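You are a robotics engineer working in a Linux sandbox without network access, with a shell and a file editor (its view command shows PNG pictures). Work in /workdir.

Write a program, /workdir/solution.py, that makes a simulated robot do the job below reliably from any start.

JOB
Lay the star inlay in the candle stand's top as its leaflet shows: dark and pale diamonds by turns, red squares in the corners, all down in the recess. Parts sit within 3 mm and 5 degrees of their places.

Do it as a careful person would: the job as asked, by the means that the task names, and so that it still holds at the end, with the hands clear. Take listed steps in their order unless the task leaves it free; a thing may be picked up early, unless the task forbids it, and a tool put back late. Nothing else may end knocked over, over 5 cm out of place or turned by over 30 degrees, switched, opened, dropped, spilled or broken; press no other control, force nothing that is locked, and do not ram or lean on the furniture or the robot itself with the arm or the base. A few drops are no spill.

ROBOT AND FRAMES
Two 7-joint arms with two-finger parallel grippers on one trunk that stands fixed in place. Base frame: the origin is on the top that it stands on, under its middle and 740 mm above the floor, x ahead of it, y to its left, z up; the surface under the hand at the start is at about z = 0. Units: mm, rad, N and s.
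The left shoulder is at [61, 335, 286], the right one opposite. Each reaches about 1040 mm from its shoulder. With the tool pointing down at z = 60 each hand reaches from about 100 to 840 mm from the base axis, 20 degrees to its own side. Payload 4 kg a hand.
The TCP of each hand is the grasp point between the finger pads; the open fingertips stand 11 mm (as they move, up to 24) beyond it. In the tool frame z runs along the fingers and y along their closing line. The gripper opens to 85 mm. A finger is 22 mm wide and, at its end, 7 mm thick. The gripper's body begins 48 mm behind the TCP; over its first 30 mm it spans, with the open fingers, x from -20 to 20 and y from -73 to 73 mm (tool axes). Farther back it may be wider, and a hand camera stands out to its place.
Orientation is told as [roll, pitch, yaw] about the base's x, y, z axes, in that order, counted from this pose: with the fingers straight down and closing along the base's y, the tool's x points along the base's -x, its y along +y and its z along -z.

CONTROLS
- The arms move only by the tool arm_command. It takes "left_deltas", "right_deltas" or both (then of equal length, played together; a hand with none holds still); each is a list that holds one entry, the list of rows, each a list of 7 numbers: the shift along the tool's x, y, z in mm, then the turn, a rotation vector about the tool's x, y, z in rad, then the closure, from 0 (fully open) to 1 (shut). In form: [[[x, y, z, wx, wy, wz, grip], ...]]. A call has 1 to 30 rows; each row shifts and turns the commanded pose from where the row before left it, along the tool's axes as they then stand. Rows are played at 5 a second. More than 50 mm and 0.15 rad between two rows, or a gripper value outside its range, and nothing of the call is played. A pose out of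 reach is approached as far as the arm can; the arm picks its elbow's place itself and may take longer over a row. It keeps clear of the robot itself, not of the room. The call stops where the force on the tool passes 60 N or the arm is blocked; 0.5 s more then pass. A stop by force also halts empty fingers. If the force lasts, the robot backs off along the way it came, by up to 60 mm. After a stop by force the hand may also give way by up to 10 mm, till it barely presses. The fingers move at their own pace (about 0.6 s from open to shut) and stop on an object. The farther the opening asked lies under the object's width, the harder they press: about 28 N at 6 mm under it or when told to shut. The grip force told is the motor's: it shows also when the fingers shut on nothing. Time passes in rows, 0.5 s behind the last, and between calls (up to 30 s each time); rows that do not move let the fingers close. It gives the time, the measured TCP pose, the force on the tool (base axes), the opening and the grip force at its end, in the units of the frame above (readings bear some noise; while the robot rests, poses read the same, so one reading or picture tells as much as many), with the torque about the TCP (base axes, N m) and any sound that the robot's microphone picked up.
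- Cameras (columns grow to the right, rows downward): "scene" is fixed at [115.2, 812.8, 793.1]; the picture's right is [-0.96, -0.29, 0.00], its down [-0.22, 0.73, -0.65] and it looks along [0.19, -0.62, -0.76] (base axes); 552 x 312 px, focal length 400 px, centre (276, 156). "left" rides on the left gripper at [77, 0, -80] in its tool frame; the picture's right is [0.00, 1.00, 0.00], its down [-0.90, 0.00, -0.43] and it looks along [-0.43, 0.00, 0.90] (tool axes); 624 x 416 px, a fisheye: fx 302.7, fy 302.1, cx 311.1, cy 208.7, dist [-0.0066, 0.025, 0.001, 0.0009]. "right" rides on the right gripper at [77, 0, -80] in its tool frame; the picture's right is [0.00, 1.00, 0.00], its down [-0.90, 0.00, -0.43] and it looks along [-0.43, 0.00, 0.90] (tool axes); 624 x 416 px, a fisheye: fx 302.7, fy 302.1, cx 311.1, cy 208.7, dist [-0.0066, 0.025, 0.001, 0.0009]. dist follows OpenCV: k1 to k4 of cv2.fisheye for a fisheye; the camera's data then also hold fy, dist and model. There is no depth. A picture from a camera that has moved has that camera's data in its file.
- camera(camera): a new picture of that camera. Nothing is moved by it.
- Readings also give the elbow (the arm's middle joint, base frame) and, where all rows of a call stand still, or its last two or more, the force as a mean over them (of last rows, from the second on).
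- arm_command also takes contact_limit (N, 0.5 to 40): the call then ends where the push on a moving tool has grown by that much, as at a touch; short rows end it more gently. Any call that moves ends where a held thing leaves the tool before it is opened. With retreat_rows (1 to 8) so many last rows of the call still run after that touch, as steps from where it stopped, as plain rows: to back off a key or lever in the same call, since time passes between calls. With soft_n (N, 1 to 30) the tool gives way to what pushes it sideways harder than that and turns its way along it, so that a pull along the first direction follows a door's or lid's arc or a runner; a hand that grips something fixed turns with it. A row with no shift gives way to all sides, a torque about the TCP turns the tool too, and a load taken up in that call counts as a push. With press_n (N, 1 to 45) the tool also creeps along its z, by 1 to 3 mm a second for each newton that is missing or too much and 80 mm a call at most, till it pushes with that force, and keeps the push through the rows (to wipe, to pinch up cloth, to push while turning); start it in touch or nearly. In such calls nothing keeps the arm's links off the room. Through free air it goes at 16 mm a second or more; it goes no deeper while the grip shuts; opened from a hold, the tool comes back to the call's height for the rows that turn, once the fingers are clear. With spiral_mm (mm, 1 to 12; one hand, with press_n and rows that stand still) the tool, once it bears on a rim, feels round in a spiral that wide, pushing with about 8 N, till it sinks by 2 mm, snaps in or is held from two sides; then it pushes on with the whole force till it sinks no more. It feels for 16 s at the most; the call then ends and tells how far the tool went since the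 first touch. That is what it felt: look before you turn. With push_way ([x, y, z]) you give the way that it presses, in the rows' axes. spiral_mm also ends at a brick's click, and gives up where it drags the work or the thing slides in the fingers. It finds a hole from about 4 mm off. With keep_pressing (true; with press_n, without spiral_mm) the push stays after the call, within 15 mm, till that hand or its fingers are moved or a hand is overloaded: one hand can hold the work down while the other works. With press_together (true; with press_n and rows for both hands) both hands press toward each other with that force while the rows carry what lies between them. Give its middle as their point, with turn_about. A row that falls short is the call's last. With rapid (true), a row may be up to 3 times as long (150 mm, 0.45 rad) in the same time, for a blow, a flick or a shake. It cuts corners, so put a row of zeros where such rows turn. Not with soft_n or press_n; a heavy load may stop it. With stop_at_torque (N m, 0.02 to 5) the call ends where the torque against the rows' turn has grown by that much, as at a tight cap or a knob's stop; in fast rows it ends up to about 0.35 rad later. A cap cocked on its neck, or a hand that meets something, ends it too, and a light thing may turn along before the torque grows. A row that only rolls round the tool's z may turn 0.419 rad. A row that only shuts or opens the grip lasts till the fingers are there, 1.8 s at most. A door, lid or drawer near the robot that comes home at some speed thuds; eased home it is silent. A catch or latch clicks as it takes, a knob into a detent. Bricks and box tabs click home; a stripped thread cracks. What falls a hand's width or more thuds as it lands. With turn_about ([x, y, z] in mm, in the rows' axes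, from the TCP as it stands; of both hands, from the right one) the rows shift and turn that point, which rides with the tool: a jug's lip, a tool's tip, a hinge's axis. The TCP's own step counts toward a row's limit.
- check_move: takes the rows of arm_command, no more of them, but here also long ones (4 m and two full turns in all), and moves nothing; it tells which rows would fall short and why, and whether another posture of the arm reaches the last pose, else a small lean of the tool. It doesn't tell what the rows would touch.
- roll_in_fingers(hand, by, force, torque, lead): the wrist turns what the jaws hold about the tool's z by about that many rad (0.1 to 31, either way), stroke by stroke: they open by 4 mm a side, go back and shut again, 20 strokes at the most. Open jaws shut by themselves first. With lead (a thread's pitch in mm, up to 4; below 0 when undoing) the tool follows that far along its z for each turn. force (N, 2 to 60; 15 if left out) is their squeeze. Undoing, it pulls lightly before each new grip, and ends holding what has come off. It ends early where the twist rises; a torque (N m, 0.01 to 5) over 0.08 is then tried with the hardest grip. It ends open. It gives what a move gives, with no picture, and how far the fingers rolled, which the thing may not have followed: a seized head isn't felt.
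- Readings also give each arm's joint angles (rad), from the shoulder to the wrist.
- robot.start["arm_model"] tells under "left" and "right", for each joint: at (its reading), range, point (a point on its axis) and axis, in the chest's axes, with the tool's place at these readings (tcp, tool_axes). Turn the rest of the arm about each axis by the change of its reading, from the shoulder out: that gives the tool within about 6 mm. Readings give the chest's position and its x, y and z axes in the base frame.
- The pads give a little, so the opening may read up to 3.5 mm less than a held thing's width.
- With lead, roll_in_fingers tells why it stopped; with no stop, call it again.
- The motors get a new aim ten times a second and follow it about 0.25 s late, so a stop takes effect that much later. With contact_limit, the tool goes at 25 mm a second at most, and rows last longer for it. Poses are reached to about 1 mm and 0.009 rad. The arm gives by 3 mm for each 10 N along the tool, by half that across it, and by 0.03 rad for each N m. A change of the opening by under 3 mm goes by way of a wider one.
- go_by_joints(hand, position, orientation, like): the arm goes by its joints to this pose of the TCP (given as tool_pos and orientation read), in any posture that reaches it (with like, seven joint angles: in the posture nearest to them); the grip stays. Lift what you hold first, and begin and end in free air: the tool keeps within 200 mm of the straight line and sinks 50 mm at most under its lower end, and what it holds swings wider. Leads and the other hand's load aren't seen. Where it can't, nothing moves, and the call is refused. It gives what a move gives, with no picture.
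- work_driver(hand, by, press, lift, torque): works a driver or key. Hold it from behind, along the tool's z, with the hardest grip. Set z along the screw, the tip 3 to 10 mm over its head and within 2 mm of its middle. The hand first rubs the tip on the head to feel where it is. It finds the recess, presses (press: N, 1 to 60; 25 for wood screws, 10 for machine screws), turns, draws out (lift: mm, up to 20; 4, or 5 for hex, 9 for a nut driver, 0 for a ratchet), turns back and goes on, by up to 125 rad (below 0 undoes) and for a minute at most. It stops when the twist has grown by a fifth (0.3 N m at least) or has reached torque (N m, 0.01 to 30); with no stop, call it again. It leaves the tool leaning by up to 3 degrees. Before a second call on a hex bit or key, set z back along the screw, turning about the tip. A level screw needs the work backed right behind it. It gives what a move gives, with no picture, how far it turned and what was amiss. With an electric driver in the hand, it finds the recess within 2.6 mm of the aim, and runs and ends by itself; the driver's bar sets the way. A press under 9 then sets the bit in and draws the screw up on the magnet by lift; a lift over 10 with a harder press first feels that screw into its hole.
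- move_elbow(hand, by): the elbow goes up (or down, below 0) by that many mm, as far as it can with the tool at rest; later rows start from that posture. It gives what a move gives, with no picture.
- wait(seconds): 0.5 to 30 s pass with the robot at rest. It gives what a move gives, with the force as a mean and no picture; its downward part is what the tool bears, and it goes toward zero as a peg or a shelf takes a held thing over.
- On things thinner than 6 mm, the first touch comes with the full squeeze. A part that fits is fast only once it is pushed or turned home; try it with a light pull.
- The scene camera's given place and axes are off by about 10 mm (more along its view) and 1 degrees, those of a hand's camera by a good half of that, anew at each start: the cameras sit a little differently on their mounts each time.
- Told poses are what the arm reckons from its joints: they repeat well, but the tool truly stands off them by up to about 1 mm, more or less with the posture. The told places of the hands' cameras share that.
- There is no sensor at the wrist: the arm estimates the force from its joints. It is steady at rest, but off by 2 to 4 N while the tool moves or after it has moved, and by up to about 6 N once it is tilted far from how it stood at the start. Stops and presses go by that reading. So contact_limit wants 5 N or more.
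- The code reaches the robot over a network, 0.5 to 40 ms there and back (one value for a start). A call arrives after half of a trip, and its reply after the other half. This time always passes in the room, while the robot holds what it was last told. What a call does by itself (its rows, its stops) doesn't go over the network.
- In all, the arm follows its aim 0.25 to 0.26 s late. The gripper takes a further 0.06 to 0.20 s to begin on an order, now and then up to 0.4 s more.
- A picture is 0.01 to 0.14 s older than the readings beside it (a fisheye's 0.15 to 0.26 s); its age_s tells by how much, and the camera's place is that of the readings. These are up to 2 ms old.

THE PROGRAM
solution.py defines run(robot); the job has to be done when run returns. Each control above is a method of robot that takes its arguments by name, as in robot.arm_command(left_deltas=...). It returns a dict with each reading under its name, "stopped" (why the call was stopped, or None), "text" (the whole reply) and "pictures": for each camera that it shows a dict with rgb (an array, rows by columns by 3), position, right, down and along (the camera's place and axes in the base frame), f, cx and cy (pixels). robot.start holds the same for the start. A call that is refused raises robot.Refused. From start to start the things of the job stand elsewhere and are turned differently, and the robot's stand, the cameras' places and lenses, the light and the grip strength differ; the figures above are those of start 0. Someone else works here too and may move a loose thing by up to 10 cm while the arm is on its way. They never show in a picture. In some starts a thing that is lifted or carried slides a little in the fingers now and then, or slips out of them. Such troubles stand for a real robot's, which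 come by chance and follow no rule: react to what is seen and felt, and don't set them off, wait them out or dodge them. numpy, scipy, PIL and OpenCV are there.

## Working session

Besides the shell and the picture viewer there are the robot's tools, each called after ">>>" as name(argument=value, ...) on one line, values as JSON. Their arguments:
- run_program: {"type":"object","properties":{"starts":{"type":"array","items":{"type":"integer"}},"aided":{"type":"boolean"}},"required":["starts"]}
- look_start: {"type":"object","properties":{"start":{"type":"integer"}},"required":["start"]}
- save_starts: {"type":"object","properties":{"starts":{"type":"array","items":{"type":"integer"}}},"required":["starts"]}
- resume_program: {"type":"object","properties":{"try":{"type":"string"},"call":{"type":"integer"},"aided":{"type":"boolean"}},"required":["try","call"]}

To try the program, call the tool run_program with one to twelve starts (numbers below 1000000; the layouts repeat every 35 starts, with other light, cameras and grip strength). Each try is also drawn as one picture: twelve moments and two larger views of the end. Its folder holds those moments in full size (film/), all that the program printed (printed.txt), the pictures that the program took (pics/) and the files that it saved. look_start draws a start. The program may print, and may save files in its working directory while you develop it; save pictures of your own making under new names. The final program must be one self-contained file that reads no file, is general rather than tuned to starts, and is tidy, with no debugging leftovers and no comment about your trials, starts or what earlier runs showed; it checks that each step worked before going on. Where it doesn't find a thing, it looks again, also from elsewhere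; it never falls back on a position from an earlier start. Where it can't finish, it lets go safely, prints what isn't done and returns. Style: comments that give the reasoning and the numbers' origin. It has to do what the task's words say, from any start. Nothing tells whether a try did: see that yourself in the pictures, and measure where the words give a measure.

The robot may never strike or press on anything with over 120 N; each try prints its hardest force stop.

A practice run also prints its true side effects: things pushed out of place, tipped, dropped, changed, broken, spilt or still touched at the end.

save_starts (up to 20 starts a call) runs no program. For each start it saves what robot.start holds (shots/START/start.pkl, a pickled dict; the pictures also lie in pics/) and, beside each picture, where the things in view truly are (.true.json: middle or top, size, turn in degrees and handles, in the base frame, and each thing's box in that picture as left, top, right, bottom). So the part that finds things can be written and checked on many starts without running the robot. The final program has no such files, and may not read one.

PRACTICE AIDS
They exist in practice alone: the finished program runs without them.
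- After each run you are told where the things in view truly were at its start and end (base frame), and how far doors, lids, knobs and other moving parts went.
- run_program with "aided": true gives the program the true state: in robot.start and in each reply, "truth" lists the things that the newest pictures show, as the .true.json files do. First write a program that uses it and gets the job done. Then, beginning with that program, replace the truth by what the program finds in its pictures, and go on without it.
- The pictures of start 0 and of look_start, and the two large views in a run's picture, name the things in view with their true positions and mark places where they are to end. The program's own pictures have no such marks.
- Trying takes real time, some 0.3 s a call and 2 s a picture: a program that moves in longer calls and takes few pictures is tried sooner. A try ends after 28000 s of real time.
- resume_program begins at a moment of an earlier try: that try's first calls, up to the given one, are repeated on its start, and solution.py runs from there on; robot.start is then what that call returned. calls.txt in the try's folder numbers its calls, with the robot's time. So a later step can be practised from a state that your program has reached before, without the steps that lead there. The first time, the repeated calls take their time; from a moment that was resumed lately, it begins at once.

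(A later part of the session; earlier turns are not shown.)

>>> run_program(starts=[2,4])

```text
start 2: the program ran to its end; ended at 646 s after 395 calls; force stops 0; side effects: none; picture: runs/011_start2/film.png
truly, at the start (base frame, mm): candle stand top middle [340.0, 195.0, 14.0], turned -90.0 degrees; walnut diamond middle [233.0, 450.0, 7.0], turned 6.0 degrees; holly diamond middle [164.0, 379.0, 7.0], turned 34.0 degrees; walnut diamond middle [348.0, 413.0, 7.0], turned 96.0 degrees; holly diamond middle [411.0, 496.0, 7.0], turned -104.0 degrees; walnut diamond middle [118.0, 31.0, 7.0], turned -1.0 degrees; holly diamond middle [205.0, -38.0, 7.0], turned -175.0 degrees; walnut diamond middle [305.0, -74.0, 7.0], turned 20.0 degrees; holly diamond middle [304.0, 20.0, 7.0], turned 170.0 degrees; padauk square middle [521.0, 469.0, 7.0], turned -153.0 degrees; padauk square middle [434.0, 399.0, 7.0], turned -78.0 degrees; padauk square middle [453.0, 26.0, 7.0], turned 155.0 degrees; padauk square middle [490.0, -119.0, 7.0], turned -7.0 degrees; inlay leaflet middle [616.0, 170.0, 133.0], turned -91.0 degrees; retaining ring middle [347.0, -165.0, 12.0], turned -90.0 degrees; fluid nozzle middle [273.0, -135.0, 11.0], turned -90.0 degrees
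truly, at the end (base frame, mm): candle stand top middle [340.0, 193.0, 14.0], turned -90.0 degrees; walnut diamond middle [320.0, 231.0, 34.0], turned -113.0 degrees; holly diamond middle [164.0, 379.0, 7.0], turned 34.0 degrees; walnut diamond middle [355.0, 154.0, 28.0], turned 113.0 degrees; holly diamond middle [411.0, 496.0, 7.0], turned -104.0 degrees; walnut diamond middle [303.0, 178.0, 26.0], turned 22.0 degrees; holly diamond middle [205.0, -38.0, 7.0], turned -175.0 degrees; walnut diamond middle [401.0, -78.0, 7.0], turned 59.0 degrees; holly diamond middle [304.0, 20.0, 7.0], turned 170.0 degrees; padauk square middle [290.0, 142.0, 26.0], turned 90.0 degrees; padauk square middle [391.0, 244.0, 26.0], turned -90.0 degrees; padauk square middle [391.0, 142.0, 26.0], turned 180.0 degrees; padauk square middle [289.0, 244.0, 26.0], turned -90.0 degrees; retaining ring middle [347.0, -165.0, 12.0], turned -90.0 degrees; fluid nozzle middle [273.0, -135.0, 11.0], turned -90.0 degrees; air cap middle [283.0, -208.0, 18.0], turned -90.0 degrees
truly, parts that move: right pull-out support slides from 0 (shut) to 260 (open) mm: 0 at the start, 0 to 0 on the way, 0 at the end
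) w 85.0
 511.2   loose p(203,-39,13) p(303,18,13) d(302,177,33) d(354,154,34) d(372,206,34) p(164,378,13) p(411,495,13)
 516.6 look 58 tool (252.5 56.4 226.1 y41.4 t25.2) w 85.0
 521.8 look 59 tool (485.7 62.3 209.3 y20.7 t17.1) w 85.0
 521.8 SEEK
 521.8   via [[396.0, 67.0, 328.0], [649.0, 211.0, 416.0]]
 531.6 look 60 tool (648.0 209.9 415.7 y162.2 t25.4) w 85.0
 531.6   via [[25.0, 484.0, 354.0], [17.0, 455.0, 231.0]]
 546.5 look 61 tool (16.3 455.8 231.2 y62.7 t0.2) w 85.0
 546.5   via [[117.0, 471.0, 351.0], [379.0, 611.0, 416.0]]
 556.8 look 62 tool (378.8 610.1 416.0 y-79.1 t25.3) w 85.0
 556.8   via [[503.0, 199.0, 429.0], [374.0, -278.0, 226.0]]
 567.6 look 63 tool (373.3 -277.9 225.9 y114.9 t25.0) w 85.0
 567.6   via [[211.0, -159.0, 221.0], [57.0, -198.0, 226.0]]
 574.8 look 64 tool (56.9 -198.1 225.7 y48.3 t25.2) w 85.0
 574.8   via [[131.0, -4.0, 236.0], [3.0, 189.0, 226.0]]
 583.5 look 65 tool (3.3 188.7 225.9 y-46.4 t25.2) w 85.0
 593.9 look 66 tool (661.0 223.6 416.1 y143.0 t25.0) w 85.0
 601.2 look 67 tool (292.9 633.6 415.8 y-129.8 t25.3) w 85.0
 601.2 PLAN dark (371.6 205.8 33.8 y22.7 t5.5) slot 5 cost 2.5 tilt 0 open 40 q [ 0.3   0.35  0.    2.23 -0.17  0.51 -0.95]
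 605.3   via [[338.0, 530.0, 360.0], [364.0, 207.0, 106.0]]
 613.0 look 68 tool (364.4 206.0 106.2 y-134.7 t5.5) w 41.0
 621.3   picked w 29.2 33.6
 628.9 look 69 tool (329.1 222.6 88.6 y-45.3 t0.2) w 29.2
 628.9   held moved [-0.48 -0.55  1.34] rot [ 2. 69. -7.] FREE sup 0.41 n20 / 0.79 n37 free-tight [-2.93 -0.12  1.34] at [ 7.32 -0.27 18.02]
 628.9   top True (339.7 192.4 24.3 y-0.3 t0.1) sup 0.96 n74
 631.7 STOP stopped in row 5 (left hand): the force on the tool changed by as much as was asked; the commanded pose now lies on the row's line, as far along as the tool got (336.7 219.3 69.8 y-45.7 t5.1) [0.4, -0.7, 1.4]
 633.4 look 70 tool (336.5 219.4 90.2 y-45.7 t5.2) w 29.2
 633.4   held moved [-5.63  0.44 -6.58] rot [  0. 356. -12.] FREE sup 0.30 n15 / 0.96 n46 free-tight [-6.77 -0.1  -6.52] at [ 1.69  0.17 11.44]
 633.4   top True (339.8 192.6 24.1 y-0.3 t0.0) sup 0.94 n68
Looking again: the dark diamond sits badly in the fingers.
 633.4 PUT_ASIDE
 633.4   via [[383.0, 94.0, 95.0], [404.0, -52.0, 79.0]]
 644.5 look 71 tool (402.6 -59.9 79.2 y-98.5 t24.4) w 38.6
Not laid: dark diamond, dark diamond, dark diamond, dark diamond, pale diamond, pale diamond, pale diamond, pale diamond.
























































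END t=646 cpu=95 laid 4 views 72

start 4: the program ran to its end; ended at 317 s after 181 calls; force stops 2, the hardest at 60 N; side effects: none; picture: runs/011_start4/film.png
truly, at the start (base frame, mm): candle stand top middle [370.0, 510.0, 14.0], turned -171.0 degrees; walnut diamond middle [116.0, 724.0, 7.0], turned -166.0 degrees; holly diamond middle [123.0, 569.0, 7.0], turned -97.0 degrees; walnut diamond middle [365.0, 694.0, 7.0], turned 9.0 degrees; holly diamond middle [334.0, 764.0, 7.0], turned -31.0 degrees; walnut diamond middle [114.0, 426.0, 7.0], turned 97.0 degrees; holly diamond middle [135.0, 243.0, 7.0], turned -56.0 degrees; walnut diamond middle [284.0, 260.0, 7.0], turned 40.0 degrees; holly diamond middle [380.0, 263.0, 7.0], turned 115.0 degrees; padauk square middle [488.0, 757.0, 7.0], turned -97.0 degrees; padauk square middle [464.0, 689.0, 7.0], turned -85.0 degrees; padauk square middle [467.0, 290.0, 7.0], turned 20.0 degrees; padauk square middle [499.0, 151.0, 7.0], turned -37.0 degrees; retaining ring middle [347.0, 135.0, 12.0], turned -90.0 degrees; air cap middle [283.0, 92.0, 18.0], turned -90.0 degrees; fluid nozzle middle [273.0, 165.0, 11.0], turned -90.0 degrees
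truly, at the end (base frame, mm): candle stand top middle [370.0, 510.0, 14.0], turned -171.0 degrees; holly diamond middle [123.0, 569.0, 7.0], turned -97.0 degrees; walnut diamond middle [365.0, 694.0, 7.0], turned 9.0 degrees; holly diamond middle [334.0, 764.0, 7.0], turned -31.0 degrees; walnut diamond middle [114.0, 426.0, 7.0], turned 97.0 degrees; holly diamond middle [135.0, 243.0, 7.0], turned -56.0 degrees; walnut diamond middle [284.0, 260.0, 7.0], turned 40.0 degrees; holly diamond middle [380.0, 263.0, 7.0], turned 115.0 degrees; padauk square middle [488.0, 757.0, 7.0], turned -97.0 degrees; padauk square middle [464.0, 689.0, 7.0], turned -85.0 degrees; padauk square middle [467.0, 290.0, 7.0], turned 20.0 degrees; padauk square middle [499.0, 151.0, 7.0], turned -37.0 degrees
truly, parts that move: right pull-out support slides from 0 (shut) to 260 (open) mm: 0 at the start, 0 to 0 on the way, 0 at the end
False False
 134.5 HOP off [-0.24  0.01 -0.25 -0.01  0.01  0.01 -0.02]
 139.5 look 13 tool (264.4 -147.8 415.2 y121.0 t25.2) w 85.2
 139.5   find_top False False
 144.0 look 14 tool (82.9 189.7 411.9 y107.2 t0.2) w 85.2
 144.0   find_top False False
Looking again: the candle stand's top is not to be found.
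 153.0 HOP off [ 0.24 -0.01  0.24  0.01 -0.    0.    0.  ]
 159.7 look 15 tool (51.9 826.5 414.6 y-52.6 t25.1) w 85.2
 159.7   find_top False False
 169.8 look 16 tool (685.2 108.8 415.0 y170.3 t25.3) w 85.2
 169.8   find_top False False
 178.5 look 17 tool (43.9 -112.1 415.4 y22.1 t25.4) w 85.2
 178.5   find_top False False
 186.0 HOP off [ 0.29 -0.01  0.28  0.01  0.01  0.   -0.01]
 189.3 look 18 tool (388.9 522.0 415.0 y-122.8 t25.0) w 85.2
 189.3   find_top False False
 202.8 look 19 tool (598.1 740.0 364.2 y56.1 t17.2) w 85.2
 202.8   find_top False False
 216.9 look 20 tool (267.3 -187.8 414.7 y127.2 t25.5) w 85.2
 216.9   find_top False False
Looking again: the candle stand's top is not to be found.
 222.7 look 21 tool (147.3 192.1 411.5 y129.5 t0.3) w 85.2
 222.7   find_top False False
 229.1 HOP off [ 0.24 -0.01  0.24  0.01  0.   -0.   -0.  ]
 234.4 look 22 tool (52.5 831.4 414.8 y-48.8 t25.1) w 85.2
 234.4   find_top False False
 251.1 look 23 tool (681.5 287.6 364.6 y-59.8 t17.1) w 85.2
 251.1   find_top False False
 256.3 look 24 tool (445.2 514.7 415.3 y-83.8 t25.2) w 85.2
 256.3   find_top False False
Looking again: the candle stand's top is not to be found.
 265.1 look 25 tool (272.4 -183.8 415.2 y122.7 t25.4) w 85.2
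 265.1   find_top False False
 270.3 look 26 tool (706.9 71.0 415.0 y153.2 t26.0) w 85.2
 270.3   find_top False False
 277.1 look 27 tool (116.3 160.1 412.4 y109.4 t0.3) w 85.2
 277.1   find_top False False
 291.3 look 28 tool (28.3 811.2 415.6 y-67.4 t25.3) w 85.2
 291.3   find_top False False
 300.8 look 29 tool (437.4 891.9 364.3 y50.9 t17.2) w 85.2
 300.8   find_top False False
 307.4 look 30 tool (447.9 514.2 415.3 y-84.9 t25.1) w 85.2
 307.4   find_top False False
 315.9 HOP off [-0.36  0.01 -0.37 -0.01  0.01 -0.   -0.01]
 316.8 look 31 tool (-40.5 -99.5 414.8 y92.7 t25.6) w 85.2
 316.8   find_top False False
Looking again: the candle stand's top is not to be found.
Not laid: red square, red square, red square, red square, dark diamond, dark diamond, dark diamond, dark diamond, pale diamond, pale diamond, pale diamond, pale diamond.
























































END t=317 cpu=26 laid 0 views 32
```

```bash
cd /workdir && grep -v '^$' runs/011_start2/printed.txt | cut -c1-250 | sed -n 14,175p
```

```text
  56.2 calib [-1.28  2.09  0.33 -7.2   6.29 -9.01 -1.47 -1.32 -0.71 -3.26] (339.5 193.6 23.9 y-0.2 t0.0) dis 0.39
  56.2   loose r(434,398,13) d(348,412,13) p(203,-41,13) p(303,18,13)
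  56.2   loose r(434,398,13) d(348,412,13) p(203,-41,13) p(303,18,13) d(116,29,13)
  56.2   loose r(434,398,13) p(203,-41,13) d(116,29,13) r(453,24,13) d(348,412,13) p(303,18,13)
  56.2   fallen dark (382.0 231.8 37.0 y112.5 t0.0) -> (383.1 237.2 22.1 y114.7 t7.1) s0.26 n19
  56.2   fallen dark (373.1 230.7 37.0 y105.0 t0.0) -> (383.5 239.6 18.9 y110.1 t10.2) s0.30 n20
  56.2   loose r(434,396,13) r(452,24,13) r(488,-122,13) r(522,467,13) d(116,29,13) d(233,448,13) d(348,412,13) p(164,378,13) p(203,-41,13) p(303,18,13) p(411,495,13)
  56.2   loose d(233,448,13) p(203,-41,13) r(435,397,13) r(452,24,13) r(488,-122,13) r(522,468,13) d(116,29,13) d(304,-76,13) d(348,412,13) p(164,379,13) p(303,18,13) p(411,495,13)
  56.2 SEEK
  56.2 PLAN red (434.6 397.1 13.0 y11.2 t0.0) slot 0 cost 0.5 tilt 0 open 52 q [-0.18  0.51  0.    2.04 -0.    0.59  1.56]
  78.7 look 6 tool (433.8 396.9 83.2 y101.0 t0.1) w 52.3
  86.5   picked w 41.3 35.0
  89.2 look 7 tool (390.6 245.0 87.1 y90.1 t0.2) w 41.3
  89.2   held moved [-0.03 -0.43  0.01] rot [ 0. -0. -3.]  sup 0.88 n37 / 0.88 n37 free-tight [-0.22  0.02  0.32] at [ 0.11 -0.07 14.93]
  89.2   top True (339.3 193.8 23.8 y-0.1 t0.1) sup 0.82 n83
  92.8 look 8 tool (387.9 242.6 47.9 y90.2 t0.2) w 41.3
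  92.8   held moved [ 0.01 -0.02 -0.  ] rot [ 0. -1. -1.]  sup 0.93 n39 / 0.90 n38 free-tight [-0.13  0.02  0.19] at [ 0.13 -0.09 14.93]
  92.8   top True (339.6 193.6 24.0 y-0.1 t0.1) sup 0.81 n62
  95.8   settled True [ 0.16 -0.25  0.27] rot [ 0.78 -1.44  2.02] F [-0.3, -0.4, 1.1]
  99.0 look 9 tool (390.3 244.3 105.5 y89.6 t0.2) w 47.2
  99.0   top True (339.4 193.5 24.0 y-0.1 t0.1) sup 0.77 n107
  99.0   SLOT 0 True exp [ 0.57 -0.57] -0.0 col 1.0 | [-0.2  -0.29 -0.  ] [ 0.   0.  -0.3] s0.83 n20
  99.0 PLAN red (452.5 24.2 12.8 y64.2 t0.0) slot 3 cost 0.7 tilt 0 open 52 q [0.67 0.7  0.   1.63 0.   0.82 1.35]
 105.7 look 10 tool (448.5 17.4 83.1 y64.3 t0.2) w 52.3
 105.7   loose d(304,-76,13) d(233,449,13) p(163,379,13) p(203,-41,13) d(116,29,13) r(522,468,13) d(348,412,13) p(410,495,13) r(452,26,12) r(488,-120,13) p(303,19,13)
 113.5   picked w 41.3 35.8
 116.2 look 11 tool (390.5 134.2 87.0 y90.0 t0.4) w 41.3
 116.2   held moved [-0.14 -0.44  0.01] rot [0. 1. 1.]  sup 0.86 n36 / 0.86 n36 free-tight [-0.   -0.01 -0.01] at [-7.3  -0.08 15.06]
 116.2   top True (339.1 193.4 24.0 y-0.1 t0.1) sup 0.88 n74
 119.8 look 12 tool (387.8 136.5 48.0 y90.0 t0.4) w 41.3
 119.8   held moved [ 0.19 -0.03 -0.02] rot [ 0. -0.  1.]  sup 0.69 n29 / 0.69 n29 free-tight [ 0.29 -0.02 -0.37] at [-7.11 -0.1  15.05]
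 119.8   top True (339.0 193.5 23.9 y-0.0 t0.1) sup 0.74 n57
 125.8   settled True [ 0.02 -0.24  0.2 ] rot [-2.89  6.8  -5.87] F [1.0, 0.9, 2.8]
 129.1 look 13 tool (389.5 134.0 105.1 y89.9 t0.3) w 47.2
 129.1   top True (339.1 193.1 23.9 y-0.2 t0.0) sup 0.84 n91
 129.1   SLOT 3 True exp [ 0.57 -0.57] -0.0 col 1.0 | [ 0.65 -0.29  0.  ] [-0.  -0.  -0.3] s0.88 n21
 129.1 PLAN red (488.3 -119.9 13.1 y82.8 t0.0) slot 2 cost 1.2 tilt 10 open 52 q [ 0.72  0.86  0.    1.29 -0.18  0.9   1.09]
 131.6   via [[398.0, 23.0, 104.0], [490.0, -106.0, 85.0]]
 137.5 look 14 tool (489.4 -106.2 85.0 y83.1 t10.0) w 52.3
 137.5   loose d(304,-76,13) d(233,449,13) p(163,379,13) p(203,-41,13) d(116,29,13) r(522,468,13) d(348,412,13) p(410,495,13) p(303,19,13) r(488,-120,13)
 145.8   picked w 41.3 35.7
 145.8   via [[410.0, -78.0, 83.0], [299.0, 142.0, 89.0]]
 152.9 look 15 tool (298.1 141.3 89.5 y-0.1 t9.9) w 41.3
 152.9   held moved [-0.82 -0.34 -0.11] rot [-0.  1.  0.]  sup 1.00 n42 / 1.00 n42 free-tight [-0.15  0.01  0.23] at [-0.15 -0.16 17.86]
 152.9   top True (339.3 193.3 24.0 y-0.2 t0.1) sup 0.99 n86
 156.6 look 16 tool (292.5 144.7 50.8 y-0.1 t9.9) w 41.3
 156.6   held moved [-0.99  0.05  1.61] rot [  0. -35.  -2.] FREE sup 0.88 n37 / 0.95 n40 free-tight [-0.94 -0.45  1.59] at [-1.14 -0.11 19.47]
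 156.6   top True (339.1 193.5 24.0 y-0.2 t0.1) sup 0.97 n72
 161.1   settled True [-0.17  0.3   1.16] rot [ 0.3   2.   -2.15] F [0.5, 1.4, 7.2]
 164.8 look 17 tool (299.7 142.0 109.1 y-0.1 t11.9) w 47.2
 164.8   top True (339.0 193.1 24.0 y-0.3 t0.0) sup 0.91 n99
 164.8   SLOT 2 True exp [ 0.57 -0.57] -0.0 col 1.0 | [ 0.7  -0.96 -0.  ] [-0.  -0.   0.9] s0.94 n17
 164.8 PLAN red (522.1 468.4 13.0 y26.6 t0.0) slot 1 cost 2.7 tilt 10 open 52 q [-0.27  0.57 -0.    1.91  0.07  0.48 -0.26]
 166.7   via [[340.0, 358.0, 114.0], [514.0, 464.0, 85.0]]
 177.8 look 18 tool (513.5 463.0 84.9 y-153.5 t9.8) w 51.9
 177.8   loose d(304,-76,13) d(233,449,13) p(163,379,13) p(203,-41,13) d(116,29,13) d(348,412,13) p(410,495,13) p(303,19,13)
Looking again: a red square is no longer where it was.
 177.8 RECOVER
 179.8 INSPECT
 181.0   via [[452.0, 407.0, 116.0], [342.0, 197.0, 133.0]]
 187.3 look 19 tool (341.7 196.4 132.6 y-120.7 t5.8) w 85.0
 187.3   top True (340.0 193.7 24.0 y-0.2 t0.1) sup 1.00 n112
 192.2 look 20 tool (344.3 191.5 132.4 y168.3 t5.9) w 85.0
 192.2   top True (339.8 193.1 23.9 y-0.3 t0.0) sup 0.87 n103
 198.1 look 21 tool (336.7 188.6 132.6 y68.3 t5.8) w 85.0
 198.1   top True (339.0 192.8 23.8 y-0.2 t0.0) sup 0.99 n105
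 198.1   SLOT 0 True exp [ 0.01 -0.52] -1.0 col 1.0 | [-0.07 -0.48 -0.  ] [-0.   0.  -0.4] s1.00 n60 | [-0.05 -0.48 -0.03] [-0.1  0.1 -0.3] s1.00 n60
 198.1   SLOT 2 False exp [ 0.7  -0.98] 1.0 col 1.0 | [ 1.49 -1.52  0.  ] [-0.  -0.   0.6] s0.60 n36 | [ 0.58 -1.06  2.53] [-5.2  0.6  0.6] s0.98 n59
 198.1   SLOT 3 True exp [ 0.57 -0.33] 0.0 col 1.0 | [ 0.56 -0.43  0.  ] [0.  0.  0.1] s0.96 n52 | [ 0.55 -0.44  0.04] [0.5 0.1 0.2] s0.96 n52
 198.1   fallen red (285.6 139.6 37.0 y0.0 t0.0) -> (287.0 141.7 34.3 y0.3 t5.3) s0.98 n59
 198.1 SEEK
 198.1   via [[341.0, 299.0, 154.0], [473.0, 450.0, 226.0]]
 214.0 look 22 tool (472.4 448.1 226.2 y-146.0 t25.1) w 85.0
 214.0   loose d(233,449,13) d(116,29,13) d(304,-77,13) d(348,412,13) p(202,-41,13) p(303,19,13) p(163,378,13) r(287,142,34) r(521,470,13) p(410,495,13)
 214.0 SEEK
 214.0 PLAN red (287.0 141.7 34.3 y0.3 t5.3) slot 1 cost 1.7 tilt 10 open 52 q [ 0.23  0.52 -0.42  2.03  0.08  0.86  2.47]
 217.3   via [[392.0, 377.0, 123.0], [303.0, 141.0, 106.0]]
 229.6 look 23 tool (303.4 141.0 106.1 y0.4 t15.3) w 51.9
 238.1   picked w 41.3 35.9
 240.5 look 24 tool (294.6 244.4 88.9 y-0.1 t10.2) w 41.3
 240.5   held moved [-0.57 -0.07  0.62] rot [ 0. 31.  1.] FREE sup 0.76 n31 / 1.00 n42 free-tight [-0.34  0.01  0.57] at [-3.73 -0.2  16.96]
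 240.5   top True (338.9 193.3 24.1 y-0.2 t0.1) sup 0.96 n83
 244.1 look 25 tool (288.7 243.0 51.6 y-0.1 t8.2) w 41.3
 244.1   held moved [-0.84 -0.32  1.32] rot [  0. -21.   3.] FREE sup 0.95 n40 / 0.95 n40 free-tight [-0.8   0.25  1.26] at [-4.58 -0.52 18.28]
 244.1   top True (339.2 193.3 24.4 y-0.3 t0.1) sup 0.97 n69
 245.5   settled True [ 0.35 -0.06  0.69] rot [ 0.95  1.91 -1.26] F [2.1, -0.9, 1.8]
 248.8 look 26 tool (294.3 245.2 109.6 y-0.2 t9.5) w 47.2
 248.8   top True (339.0 193.2 24.0 y-0.2 t0.1) sup 0.96 n100
 248.8   SLOT 1 True exp [ 0.57 -0.57] -0.0 col 1.0 | [-0.77 -0.46  0.  ] [-0.  -0.   0.2] s1.00 n24
 248.8 PLAN red (520.9 469.9 12.8 y26.4 t0.0) slot 2 cost 1.8 tilt 0 open 52 q [-0.31  0.67  0.    1.7  -0.    0.78  1.42]
 250.7   via [[411.0, 459.0, 109.0], [518.0, 477.0, 83.0]]
 257.9 look 27 tool (516.7 476.4 83.6 y116.5 t0.3) w 52.3
 257.9   loose d(233,449,13) d(116,29,13) p(410,495,13) d(304,-76,13) d(348,412,13) p(163,378,13) p(203,-39,13) p(303,18,13) r(521,468,12)
 265.6   picked w 41.3 35.6
 265.6   via [[416.0, 449.0, 83.0], [295.0, 143.0, 88.0]]
 272.8 look 28 tool (294.9 142.6 87.4 y-0.3 t0.4) w 41.3
 272.8   held moved [-0.1  -0.01  0.09] rot [0. 3. 1.]  sup 0.96 n44 / 0.96 n44 free-tight [-0.18 -0.01  0.3 ] at [ 7.36 -0.25 15.6 ]
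 272.8   top True (339.1 193.8 24.0 y-0.2 t0.1) sup 1.00 n70
 276.6 look 29 tool (296.6 144.8 48.9 y-0.3 t0.5) w 41.3
 276.6   held moved [ 0.94 -0.19 -1.19] rot [ 0. 28. -3.] FREE sup 0.67 n31 / 0.85 n39 free-tight [ 0.8  -0.01 -1.18] at [ 8.3  -0.44 14.41]
 276.6   top True (338.9 193.9 24.1 y-0.2 t0.1) sup 0.96 n55
 278.1   settled True [-0.25 -0.23  0.35] rot [ 0.61 -0.36  0.43] F [1.2, 0.2, 4.8]
 281.2 look 30 tool (293.8 143.2 104.6 y-0.3 t1.8) w 47.2
 281.2   top True (338.8 193.5 23.9 y-0.2 t0.1) sup 1.00 n87
 281.2   SLOT 2 True exp [ 0.57 -0.57] 0.0 col 1.0 | [0.13 0.   0.  ] [ 0.   0.  -0.2] s1.00 n24
 281.2 PLAN dark (304.3 -75.7 13.1 y19.7 t0.0) slot 4 cost 1.0 tilt 0 open 40 q [ 1.04  0.65  0.    1.72 -0.    0.77  1.36]
 288.9 look 31 tool (298.4 -80.2 85.1 y42.0 t0.2) w 40.6
 288.9   loose d(233,449,13) p(410,495,13) d(348,412,13) p(163,378,13) p(303,18,13) d(116,31,13) d(213,-84,13) p(203,-39,13)
Looking again: a dark diamond is no longer where it was.
 288.9 RECOVER
 290.3 INSPECT
 294.4 look 32 tool (335.9 189.0 132.4 y68.3 t5.8) w 85.0
 294.4   top True (338.8 192.7 23.7 y-0.2 t0.0) sup 0.99 n106
 299.2 look 33 tool (341.3 188.7 131.9 y139.4 t5.8) w 85.0
 299.2   top True (339.3 192.9 23.8 y-0.2 t0.0) sup 0.92 n98
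 305.1 look 34 tool (342.5 196.3 132.2 y-120.6 t5.8) w 85.0
 305.1   top True (340.0 193.7 23.9 y-0.2 t0.0) sup 0.96 n107
 305.1   SLOT 0 True exp [ 0.02 -0.5 ] -0.3 col 1.0 | [-0.11 -0.55 -0.  ] [-0.   0.  -0.4] s0.92 n61 | [-0.06 -0.56 -0.13] [-0.2  0.1 -0.4] s0.91 n60
 305.1   SLOT 1 True exp [-0.93 -0.41] 0.2 col 0.9444444444444444 | [-0.69 -0.55  0.  ] [0. 0. 0.] s0.91 n60 | [-0.65 -0.44  0.25] [ 0.3  1.7 -0.5] s1.00 n60
 305.1   SLOT 3 True exp [ 0.74 -0.35] 0.1 col 1.0 | [ 0.57 -0.5  -0.  ] [ 0.  0. -0.] s0.97 n64 | [ 0.59 -0.53 -0.09] [0.3 0.  0. ] s0.98 n65
 305.1   fallen red (290.1 144.2 37.0 y0.0 t0.0) -> (288.7 142.9 32.0 y0.1 t0.0) s0.80 n53
 305.1 SEEK
 305.1 SEEK
 305.1 PLAN red (288.7 142.9 32.0 y0.1 t0.0) slot None cost 7.5 tilt 0 open 47 q [ 0.68  0.33  0.    2.28 -0.    0.54 -0.68]
 316.2 look 35 tool (287.7 142.5 104.3 y-179.9 t0.1) w 48.0
 316.2   loose d(233,449,13) p(410,495,13) d(348,412,13) d(116,31,13) p(163,378,13) r(288,143,32) d(213,-84,13) p(203,-39,13) p(303,18,13)
Looking again: the fingers missed a red square.
 325.2 RECOVER
 325.2 INSPECT
 329.7 look 36 tool (342.6 197.2 132.7 y-120.6 t5.9) w 85.0
 329.7   top True (339.9 193.5 23.8 y-0.1 t0.1) sup 1.00 n97
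 334.5 look 37 tool (343.9 191.2 132.3 y168.7 t5.6) w 85.0
 334.5   top True (339.7 192.7 23.9 y-0.1 t0.0) sup 0.86 n93
 340.4 look 38 tool (336.9 188.2 132.3 y68.4 t5.6) w 85.0
 340.4   top True (338.8 192.6 23.7 y-0.2 t0.0) sup 0.99 n100
 340.4   loose d(233,449,13) p(410,495,13) d(348,412,13) d(213,-84,13) p(203,-39,13) d(116,31,13) p(163,378,13) p(303,18,13)
 340.4   SLOT 0 True exp [-0.11 -0.55] -0.4 col 1.0 | [-0.09 -0.58 -0.  ] [-0.   0.  -0.3] s1.00 n60 | [-0.06 -0.59 -0.07] [-0.   0.2 -0.3] s1.00 n60
 340.4   SLOT 1 True exp [-0.69 -0.55] 0.0 col 0.9444444444444444 | [-0.54 -0.47  0.  ] [ 0.   0.  -0.1] s0.85 n56 | [-0.48 -0.32  0.33] [-0.   2.1 -0.6] s0.92 n55
 340.4   SLOT 2 True exp [0. 0.] 0.0 col 0.9305555555555556 | [ 0.54  0.26 -0.  ] [0.  0.  0.5] s1.00 n60 | [0.43 0.49 0.44] [1.2 0.9 0.4] s1.00 n54
 340.4   SLOT 3 True exp [ 0.57 -0.5 ] -0.0 col 1.0 | [ 0.57 -0.43 -0.  ] [ 0. -0. -0.] s0.96 n52 | [ 0.56 -0.47 -0.01] [ 0.5 -0.1  0.1] s0.96 n52
 340.4 SEEK
 340.4 SEEK
 340.4 PLAN dark (212.6 -84.1 13.1 y20.0 t0.0) slot 4 cost 0.9 tilt 0 open 40 q [ 1.23  0.6   0.    1.83 -0.    0.71  1.17]
 352.5 look 39 tool (206.2 -89.2 85.1 y42.4 t0.2) w 41.0
 360.4   picked w 29.2 33.4
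 365.1 look 40 tool (370.1 202.4 88.8 y44.5 t0.2) w 29.2
 365.1   held moved [-0.34 -0.03  0.07] rot [-1.  2. -4.]  sup 0.72 n34 / 0.74 n35 free-tight [-0.79  0.01  1.18] at [-7.63 -0.07 17.31]
 365.1   top True (339.0 193.2 23.9 y-0.1 t0.0) sup 0.99 n80
 368.8 look 41 tool (366.7 201.9 50.6 y44.5 t0.2) w 29.2
 368.8   held moved [-0.11 -0.06  0.03] rot [-0.  0. -2.]  sup 0.79 n37 / 0.77 n36 free-tight [-0.67  0.08  1.22] at [-7.75 -0.14 17.34]
 368.8   top True (338.8 193.3 24.2 y-0.1 t0.1) sup 0.99 n72
 370.3   settled True [-0.11  0.03 -0.56] rot [1.12 3.64 3.11] F [-0.4, -0.2, 0.9]
 373.8 look 42 tool (368.9 202.9 108.1 y44.5 t0.2) w 34.7
 373.8   top True (338.8 193.1 23.9 y-0.1 t0.1) sup 0.99 n89
 373.8   SLOT 4 True exp [ 0.67 -0.11] -0.2 col 1.0 | [ 0.14  0.04 -0.  ] [ 0.  -0.  -0.6] s0.78 n14
 373.8 PLAN dark (347.5 411.7 12.8 y96.1 t0.0) slot 7 cost 1.3 tilt 0 open 40 q [-0.31  0.38  0.    2.3  -0.    0.46  1.38]
 379.4 look 43 tool (343.3 417.9 85.3 y118.9 t0.1) w 40.2
 379.4   loose d(233,449,13) p(203,-39,13) d(116,31,13) p(303,18,13) d(348,412,12) p(163,378,13) p(411,495,13)
 387.2   picked w 29.2 35.4
 392.9 look 44 tool (348.0 160.8 88.9 y134.9 t0.3) w 29.2
 392.9   held moved [0.24 0.2  0.  ] rot [ -0.   0. -17.]  sup 0.60 n29 / 0.61 n30 free-tight [-0.24  0.23  0.68] at [ 7.9  -0.06 16.95]
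 392.9   top True (339.3 193.0 24.0 y-0.2 t0.0) sup 0.90 n69
```

```bash
cd /workdir && grep -v '^$' runs/011_start4/printed.txt | cut -c1-330 | head -34; ls -la --time-style=full-iso runs/011_start*/ | grep -E 'printed|runs|film.png'
```

```text
  18.0 look 0 tool (358.2 424.4 415.3 y-98.4 t25.1) w 85.2
  18.0   find_top False False
  24.1 look 1 tool (169.2 410.6 411.9 y-119.3 t0.3) w 85.2
  24.1   find_top False False
  30.0 look 2 tool (372.3 845.8 415.6 y-132.6 t25.2) w 85.2
  30.0   find_top False False
  36.5 look 3 tool (557.2 228.8 415.5 y136.0 t25.3) w 85.2
  36.5   find_top False False
  46.0 look 4 tool (72.3 799.2 415.2 y-82.7 t25.2) w 85.2
  46.0   find_top False False
  51.4 look 5 tool (365.2 544.8 415.0 y-144.9 t25.3) w 85.2
  51.4   find_top False False
  51.4   via [[86.0, 94.0, 350.0], [51.0, 1.0, 349.0], [48.0, -3.0, 232.0]]
  65.0 look 6 tool (48.2 -3.1 232.2 y41.8 t0.3) w 85.2
  65.0   find_top False False
  65.0   via [[42.0, 4.0, 354.0], [5.0, 215.0, 412.0]]
  71.5 look 7 tool (4.9 215.8 411.9 y53.5 t0.2) w 85.2
  71.5   find_top False False
Looking again: the candle stand's top is not to be found.
  79.9 look 8 tool (553.9 91.3 415.1 y-178.1 t25.5) w 85.2
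  79.9   find_top False False
  93.1 look 9 tool (585.8 741.5 364.1 y45.3 t17.0) w 85.2
  93.1   find_top False False
  93.1   via [[593.0, 629.0, 381.0], [728.0, 494.0, 364.0]]
 116.2 look 10 tool (726.1 492.5 364.2 y1.5 t18.7) w 85.2
 116.2   find_top False False
 124.9 look 11 tool (67.7 826.4 415.2 y-48.3 t25.2) w 85.2
 124.9   find_top False False
 130.1 look 12 tool (374.6 528.6 415.3 y-130.3 t25.4) w 85.2
 130.1   find_top False False
 134.5 HOP off [-0.24  0.01 -0.25 -0.01  0.01  0.01 -0.02]
 139.5 look 13 tool (264.4 -147.8 415.2 y121.0 t25.2) w 85.2
 139.5   find_top False False
 144.0 look 14 tool (82.9 189.7 411.9 y107.2 t0.2) w 85.2
runs/011_start2/:
-rw-r--r--  1 agent agent  1485730 1970-01-01 00:00:00.000000000 +0000 film.png
-rw-r--r--  1 agent agent    21182 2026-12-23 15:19:56.203713735 +0000 printed.txt
runs/011_start4/:
-rw-r--r--  1 agent agent  1603443 1970-01-01 00:00:00.000000000 +0000 film.png
-rw-r--r--  1 agent agent     3887 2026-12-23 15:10:44.903690482 +0000 printed.txt
```

```bash
cd /workdir && grep -v '^$' runs/011_start2/printed.txt | cut -c1-250 | sed -n 176,245p; python3 dev/show.py runs/011_start4 0 5 12 3 -s 1.2 -n 2; grep -n -i "force\|stop" runs/011_start4/calls.txt | head
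```

```text
 396.5 look 45 tool (347.5 164.1 49.9 y134.1 t0.4) w 29.2
 396.5   held moved [-3.27 -0.34  2.37] rot [  0.  51. -12.] FREE sup 0.50 n23 / 0.67 n32 free-tight [-1.93 -0.01  2.31] at [ 4.63 -0.4  19.32]
 396.5   top True (339.2 193.0 24.4 y-0.1 t0.0) sup 0.90 n48
 409.4   settled True [ 0.18  0.14 -0.49] rot [ 2.83 -1.75  1.86] F [-6.1, 0.3, 7.2]
 413.5 look 46 tool (354.6 156.0 108.7 y133.3 t3.0) w 34.7
 413.5   top True (339.7 191.6 23.8 y-0.3 t0.0) sup 0.80 n97
 413.5   SLOT 7 True exp [1.28 0.04] 0.0 col 1.0 | [ 1.67 -1.48 -0.  ] [-0.  -0.  -0.7] s0.96 n23
 413.5 PLAN dark (115.5 31.1 13.1 y-1.4 t0.0) slot 6 cost 4.7 tilt 34 open 40 q [ 0.2   0.71 -0.7   2.19 -0.19  0.62  2.13]
 415.0   via [[257.0, 100.0, 96.0], [159.0, 48.0, 87.0]]
 423.7 look 47 tool (158.5 48.3 86.9 y21.3 t34.0) w 40.2
 423.7   loose d(233,449,13) p(303,18,13) p(163,378,13) p(411,495,13) d(117,30,13) p(203,-39,13)
 432.1   picked w 29.2 36.1
 435.0 look 48 tool (327.9 201.9 91.3 y45.0 t34.0) w 29.2
 435.0   held moved [-0.39 -0.16 -0.26] rot [ 6. -0. -9.]  sup 0.91 n32 / 0.89 n31 free-tight [0.06 0.08 0.23] at [-3.96 -0.19 20.41]
 435.0   top True (340.1 192.5 24.1 y-0.1 t0.1) sup 0.98 n62
 438.9 look 49 tool (311.4 184.6 52.9 y44.6 t34.0) w 29.2
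 438.9   held moved [0.08 0.33 0.05] rot [-3.  0.  4.]  sup 0.78 n28 / 0.70 n26 free-tight [-1.17  0.28  3.18] at [-3.87  0.14 20.46]
 438.9   top True (339.9 192.5 24.1 y-0.1 t0.1) sup 0.96 n48
 440.3   settled True [0.15 0.25 0.38] rot [-0.3  -0.8   0.13] F [0.6, -0.2, 0.7]
 443.8 look 50 tool (330.2 204.7 110.2 y44.5 t34.0) w 34.7
 443.8   top True (339.8 192.4 24.0 y-0.1 t0.1) sup 1.00 n65
 443.8   SLOT 6 True exp [1.28 0.04] 0.0 col 0.9166666666666666 | [ 0.29 -0.36  0.  ] [-0.   0.  -0.3] s1.00 n24
 443.8 PLAN dark (232.6 449.0 13.0 y5.7 t0.0) slot 5 cost 5.6 tilt 10 open 40 q [-0.97  0.43 -0.5   2.33  0.34  0.64  2.85]
 449.3 look 51 tool (251.1 459.1 86.8 y28.3 t10.2) w 40.2
 449.3   loose p(303,18,13) p(411,495,13) p(203,-39,13) d(233,449,13) p(164,378,13)
 457.3   picked w 29.2 35.8
 476.5 look 52 tool (338.3 214.4 90.5 y-45.2 t9.7) w 29.2
 476.5   held moved [-3.26 -0.23  3.6 ] rot [ -2. -82.  10.] FREE sup 0.66 n31 / 0.79 n37 free-tight [-3.24  0.4   3.62] at [ 4.89  0.19 23.75]
 476.5   top True (340.0 192.5 24.2 y-0.2 t0.1) sup 0.97 n73
 479.7 STOP stopped in row 7 (left hand): the force on the tool changed by as much as was asked; the commanded pose now lies on the row's line, as far along as the tool got (334.7 217.7 58.9 y-44.7 t14.7) [0.8, -0.4, 1.8]
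 481.3 STOP stopped in row 1 (left hand): the held thing left the tool; the commanded pose is now the measured one (334.9 217.8 79.3 y-44.7 t14.7) [1.2, 0.2, 1.9]
 481.3 look 53 tool (335.1 217.7 79.5 y-44.7 t14.7) w 18.7
Looking again: a dark diamond slipped out of the fingers.
 481.3 RECOVER
 482.3 INSPECT
 489.0 look 54 tool (342.7 195.7 132.8 y-120.3 t5.7) w 85.0
 489.0   top True (340.1 192.3 23.6 y-0.2 t0.0) sup 0.91 n87
 493.8 look 55 tool (344.4 190.2 132.1 y168.3 t5.7) w 85.0
 493.8   top True (340.1 191.5 23.7 y-0.3 t0.0) sup 0.78 n83
 499.7 look 56 tool (337.4 186.8 132.2 y68.2 t5.6) w 85.0
 499.7   top True (339.1 191.4 23.8 y-0.3 t0.0) sup 0.91 n81
 499.7   loose p(411,495,13) p(203,-39,13) p(164,378,13) p(303,18,13)
 499.7   SLOT 0 True exp [-0.51 -0.26] -0.3 col 1.0 | [ 0.6 -0.5  0. ] [ 0.  -0.   0.3] s1.00 n45 | [ 1.05 -0.53  0.3 ] [ 0.7  2.1 -0.1] s0.98 n59
 499.7   SLOT 1 True exp [-0.34 -0.6 ] -0.2 col 0.9166666666666666 | [ 0.62 -0.63  0.  ] [ 0.   0.  -0.2] s0.73 n44 | [ 1.12 -0.46  0.37] [-0.3  2.7 -0.7] s0.85 n51
 499.7   SLOT 2 True exp [0.3  0.06] 0.4 col 0.9305555555555556 | [ 0.44  0.14 -0.  ] [0.  0.  0.4] s1.00 n54 | [ 0.55  0.06 -0.14] [1.3 0.6 0.3] s1.00 n48
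 499.7   SLOT 3 True exp [ 1.23 -0.63] 0.1 col 1.0 | [ 0.92 -0.54 -0.  ] [0.  0.  0.1] s0.94 n51 | [ 1.13 -0.74 -0.22] [ 0.8  1.4 -0.1] s0.94 n51
 499.7   SLOT 4 False exp [0.02 0.26] -0.1 col 1.0 | [-1.79  1.81  0.  ] [-0.   0.   0.2] s0.86 n31 | [-2.7   1.92  0.17] [-3.  -0.9 -0.1] s1.00 n36
 499.7   SLOT 7 False exp [ 1.73 -1.53] -0.7 col 0.9861111111111112 | [ 2.25 -2.    0.  ] [-0.  0. -1.] s0.65 n39 | [ 1.93 -0.6   2.77] [-5.5 -3.1  0.4] s0.82 n51
 499.7   fallen dark (302.2 174.9 37.0 y15.0 t0.0) -> (302.5 177.2 33.4 y21.8 t5.1) s0.78 n56
 499.7   fallen dark (318.2 238.9 37.0 y60.0 t0.0) -> (325.3 232.9 48.3 y63.9 t12.4) s0.28 n17
 499.7   fallen dark (354.2 148.9 37.0 y112.5 t0.0) -> (354.0 154.1 34.4 y112.6 t10.7) s0.86 n57
 499.7   fallen dark (354.2 234.9 37.0 y37.5 t0.0) -> (348.4 233.8 20.6 y42.2 t9.1) s0.29 n19
 499.7   fallen dark (370.2 206.9 37.0 y15.0 t0.0) -> (371.6 205.8 33.8 y22.7 t5.5) s0.78 n47
 499.7   fallen dark (314.6 244.8 37.0 y67.5 t0.0) -> (321.3 244.7 41.5 y74.1 t30.5) s0.27 n18
 499.7   fallen dark (346.6 214.8 37.0 y45.0 t0.0) -> (344.3 213.5 32.0 y42.1 t0.0) s0.41 n27
 499.7   fallen dark (308.2 221.6 37.0 y52.5 t0.0) -> (306.7 233.4 21.3 y41.6 t8.9) s0.29 n21
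 499.7 SEEK
 511.2 look 57 tool (351.2 395.6 231.0 y92.7 t0.3) w 85.0
 511.2   loose p(203,-39,13) p(303,18,13) d(302,177,33) d(354,154,34) d(372,206,34) p(164,378,13) p(411,495,13)
 516.6 look 58 tool (252.5 56.4 226.1 y41.4 t25.2) w 85.0
 521.8 look 59 tool (485.7 62.3 209.3 y20.7 t17.1) w 85.0
 521.8 SEEK
 521.8   via [[396.0, 67.0, 328.0], [649.0, 211.0, 416.0]]
 531.6 look 60 tool (648.0 209.9 415.7 y162.2 t25.4) w 85.0
 531.6   via [[25.0, 484.0, 354.0], [17.0, 455.0, 231.0]]
 546.5 look 61 tool (16.3 455.8 231.2 y62.7 t0.2) w 85.0
 546.5   via [[117.0, 471.0, 351.0], [379.0, 611.0, 416.0]]
 556.8 look 62 tool (378.8 610.1 416.0 y-79.1 t25.3) w 85.0
 556.8   via [[503.0, 199.0, 429.0], [374.0, -278.0, 226.0]]
 567.6 look 63 tool (373.3 -277.9 225.9 y114.9 t25.0) w 85.0
```

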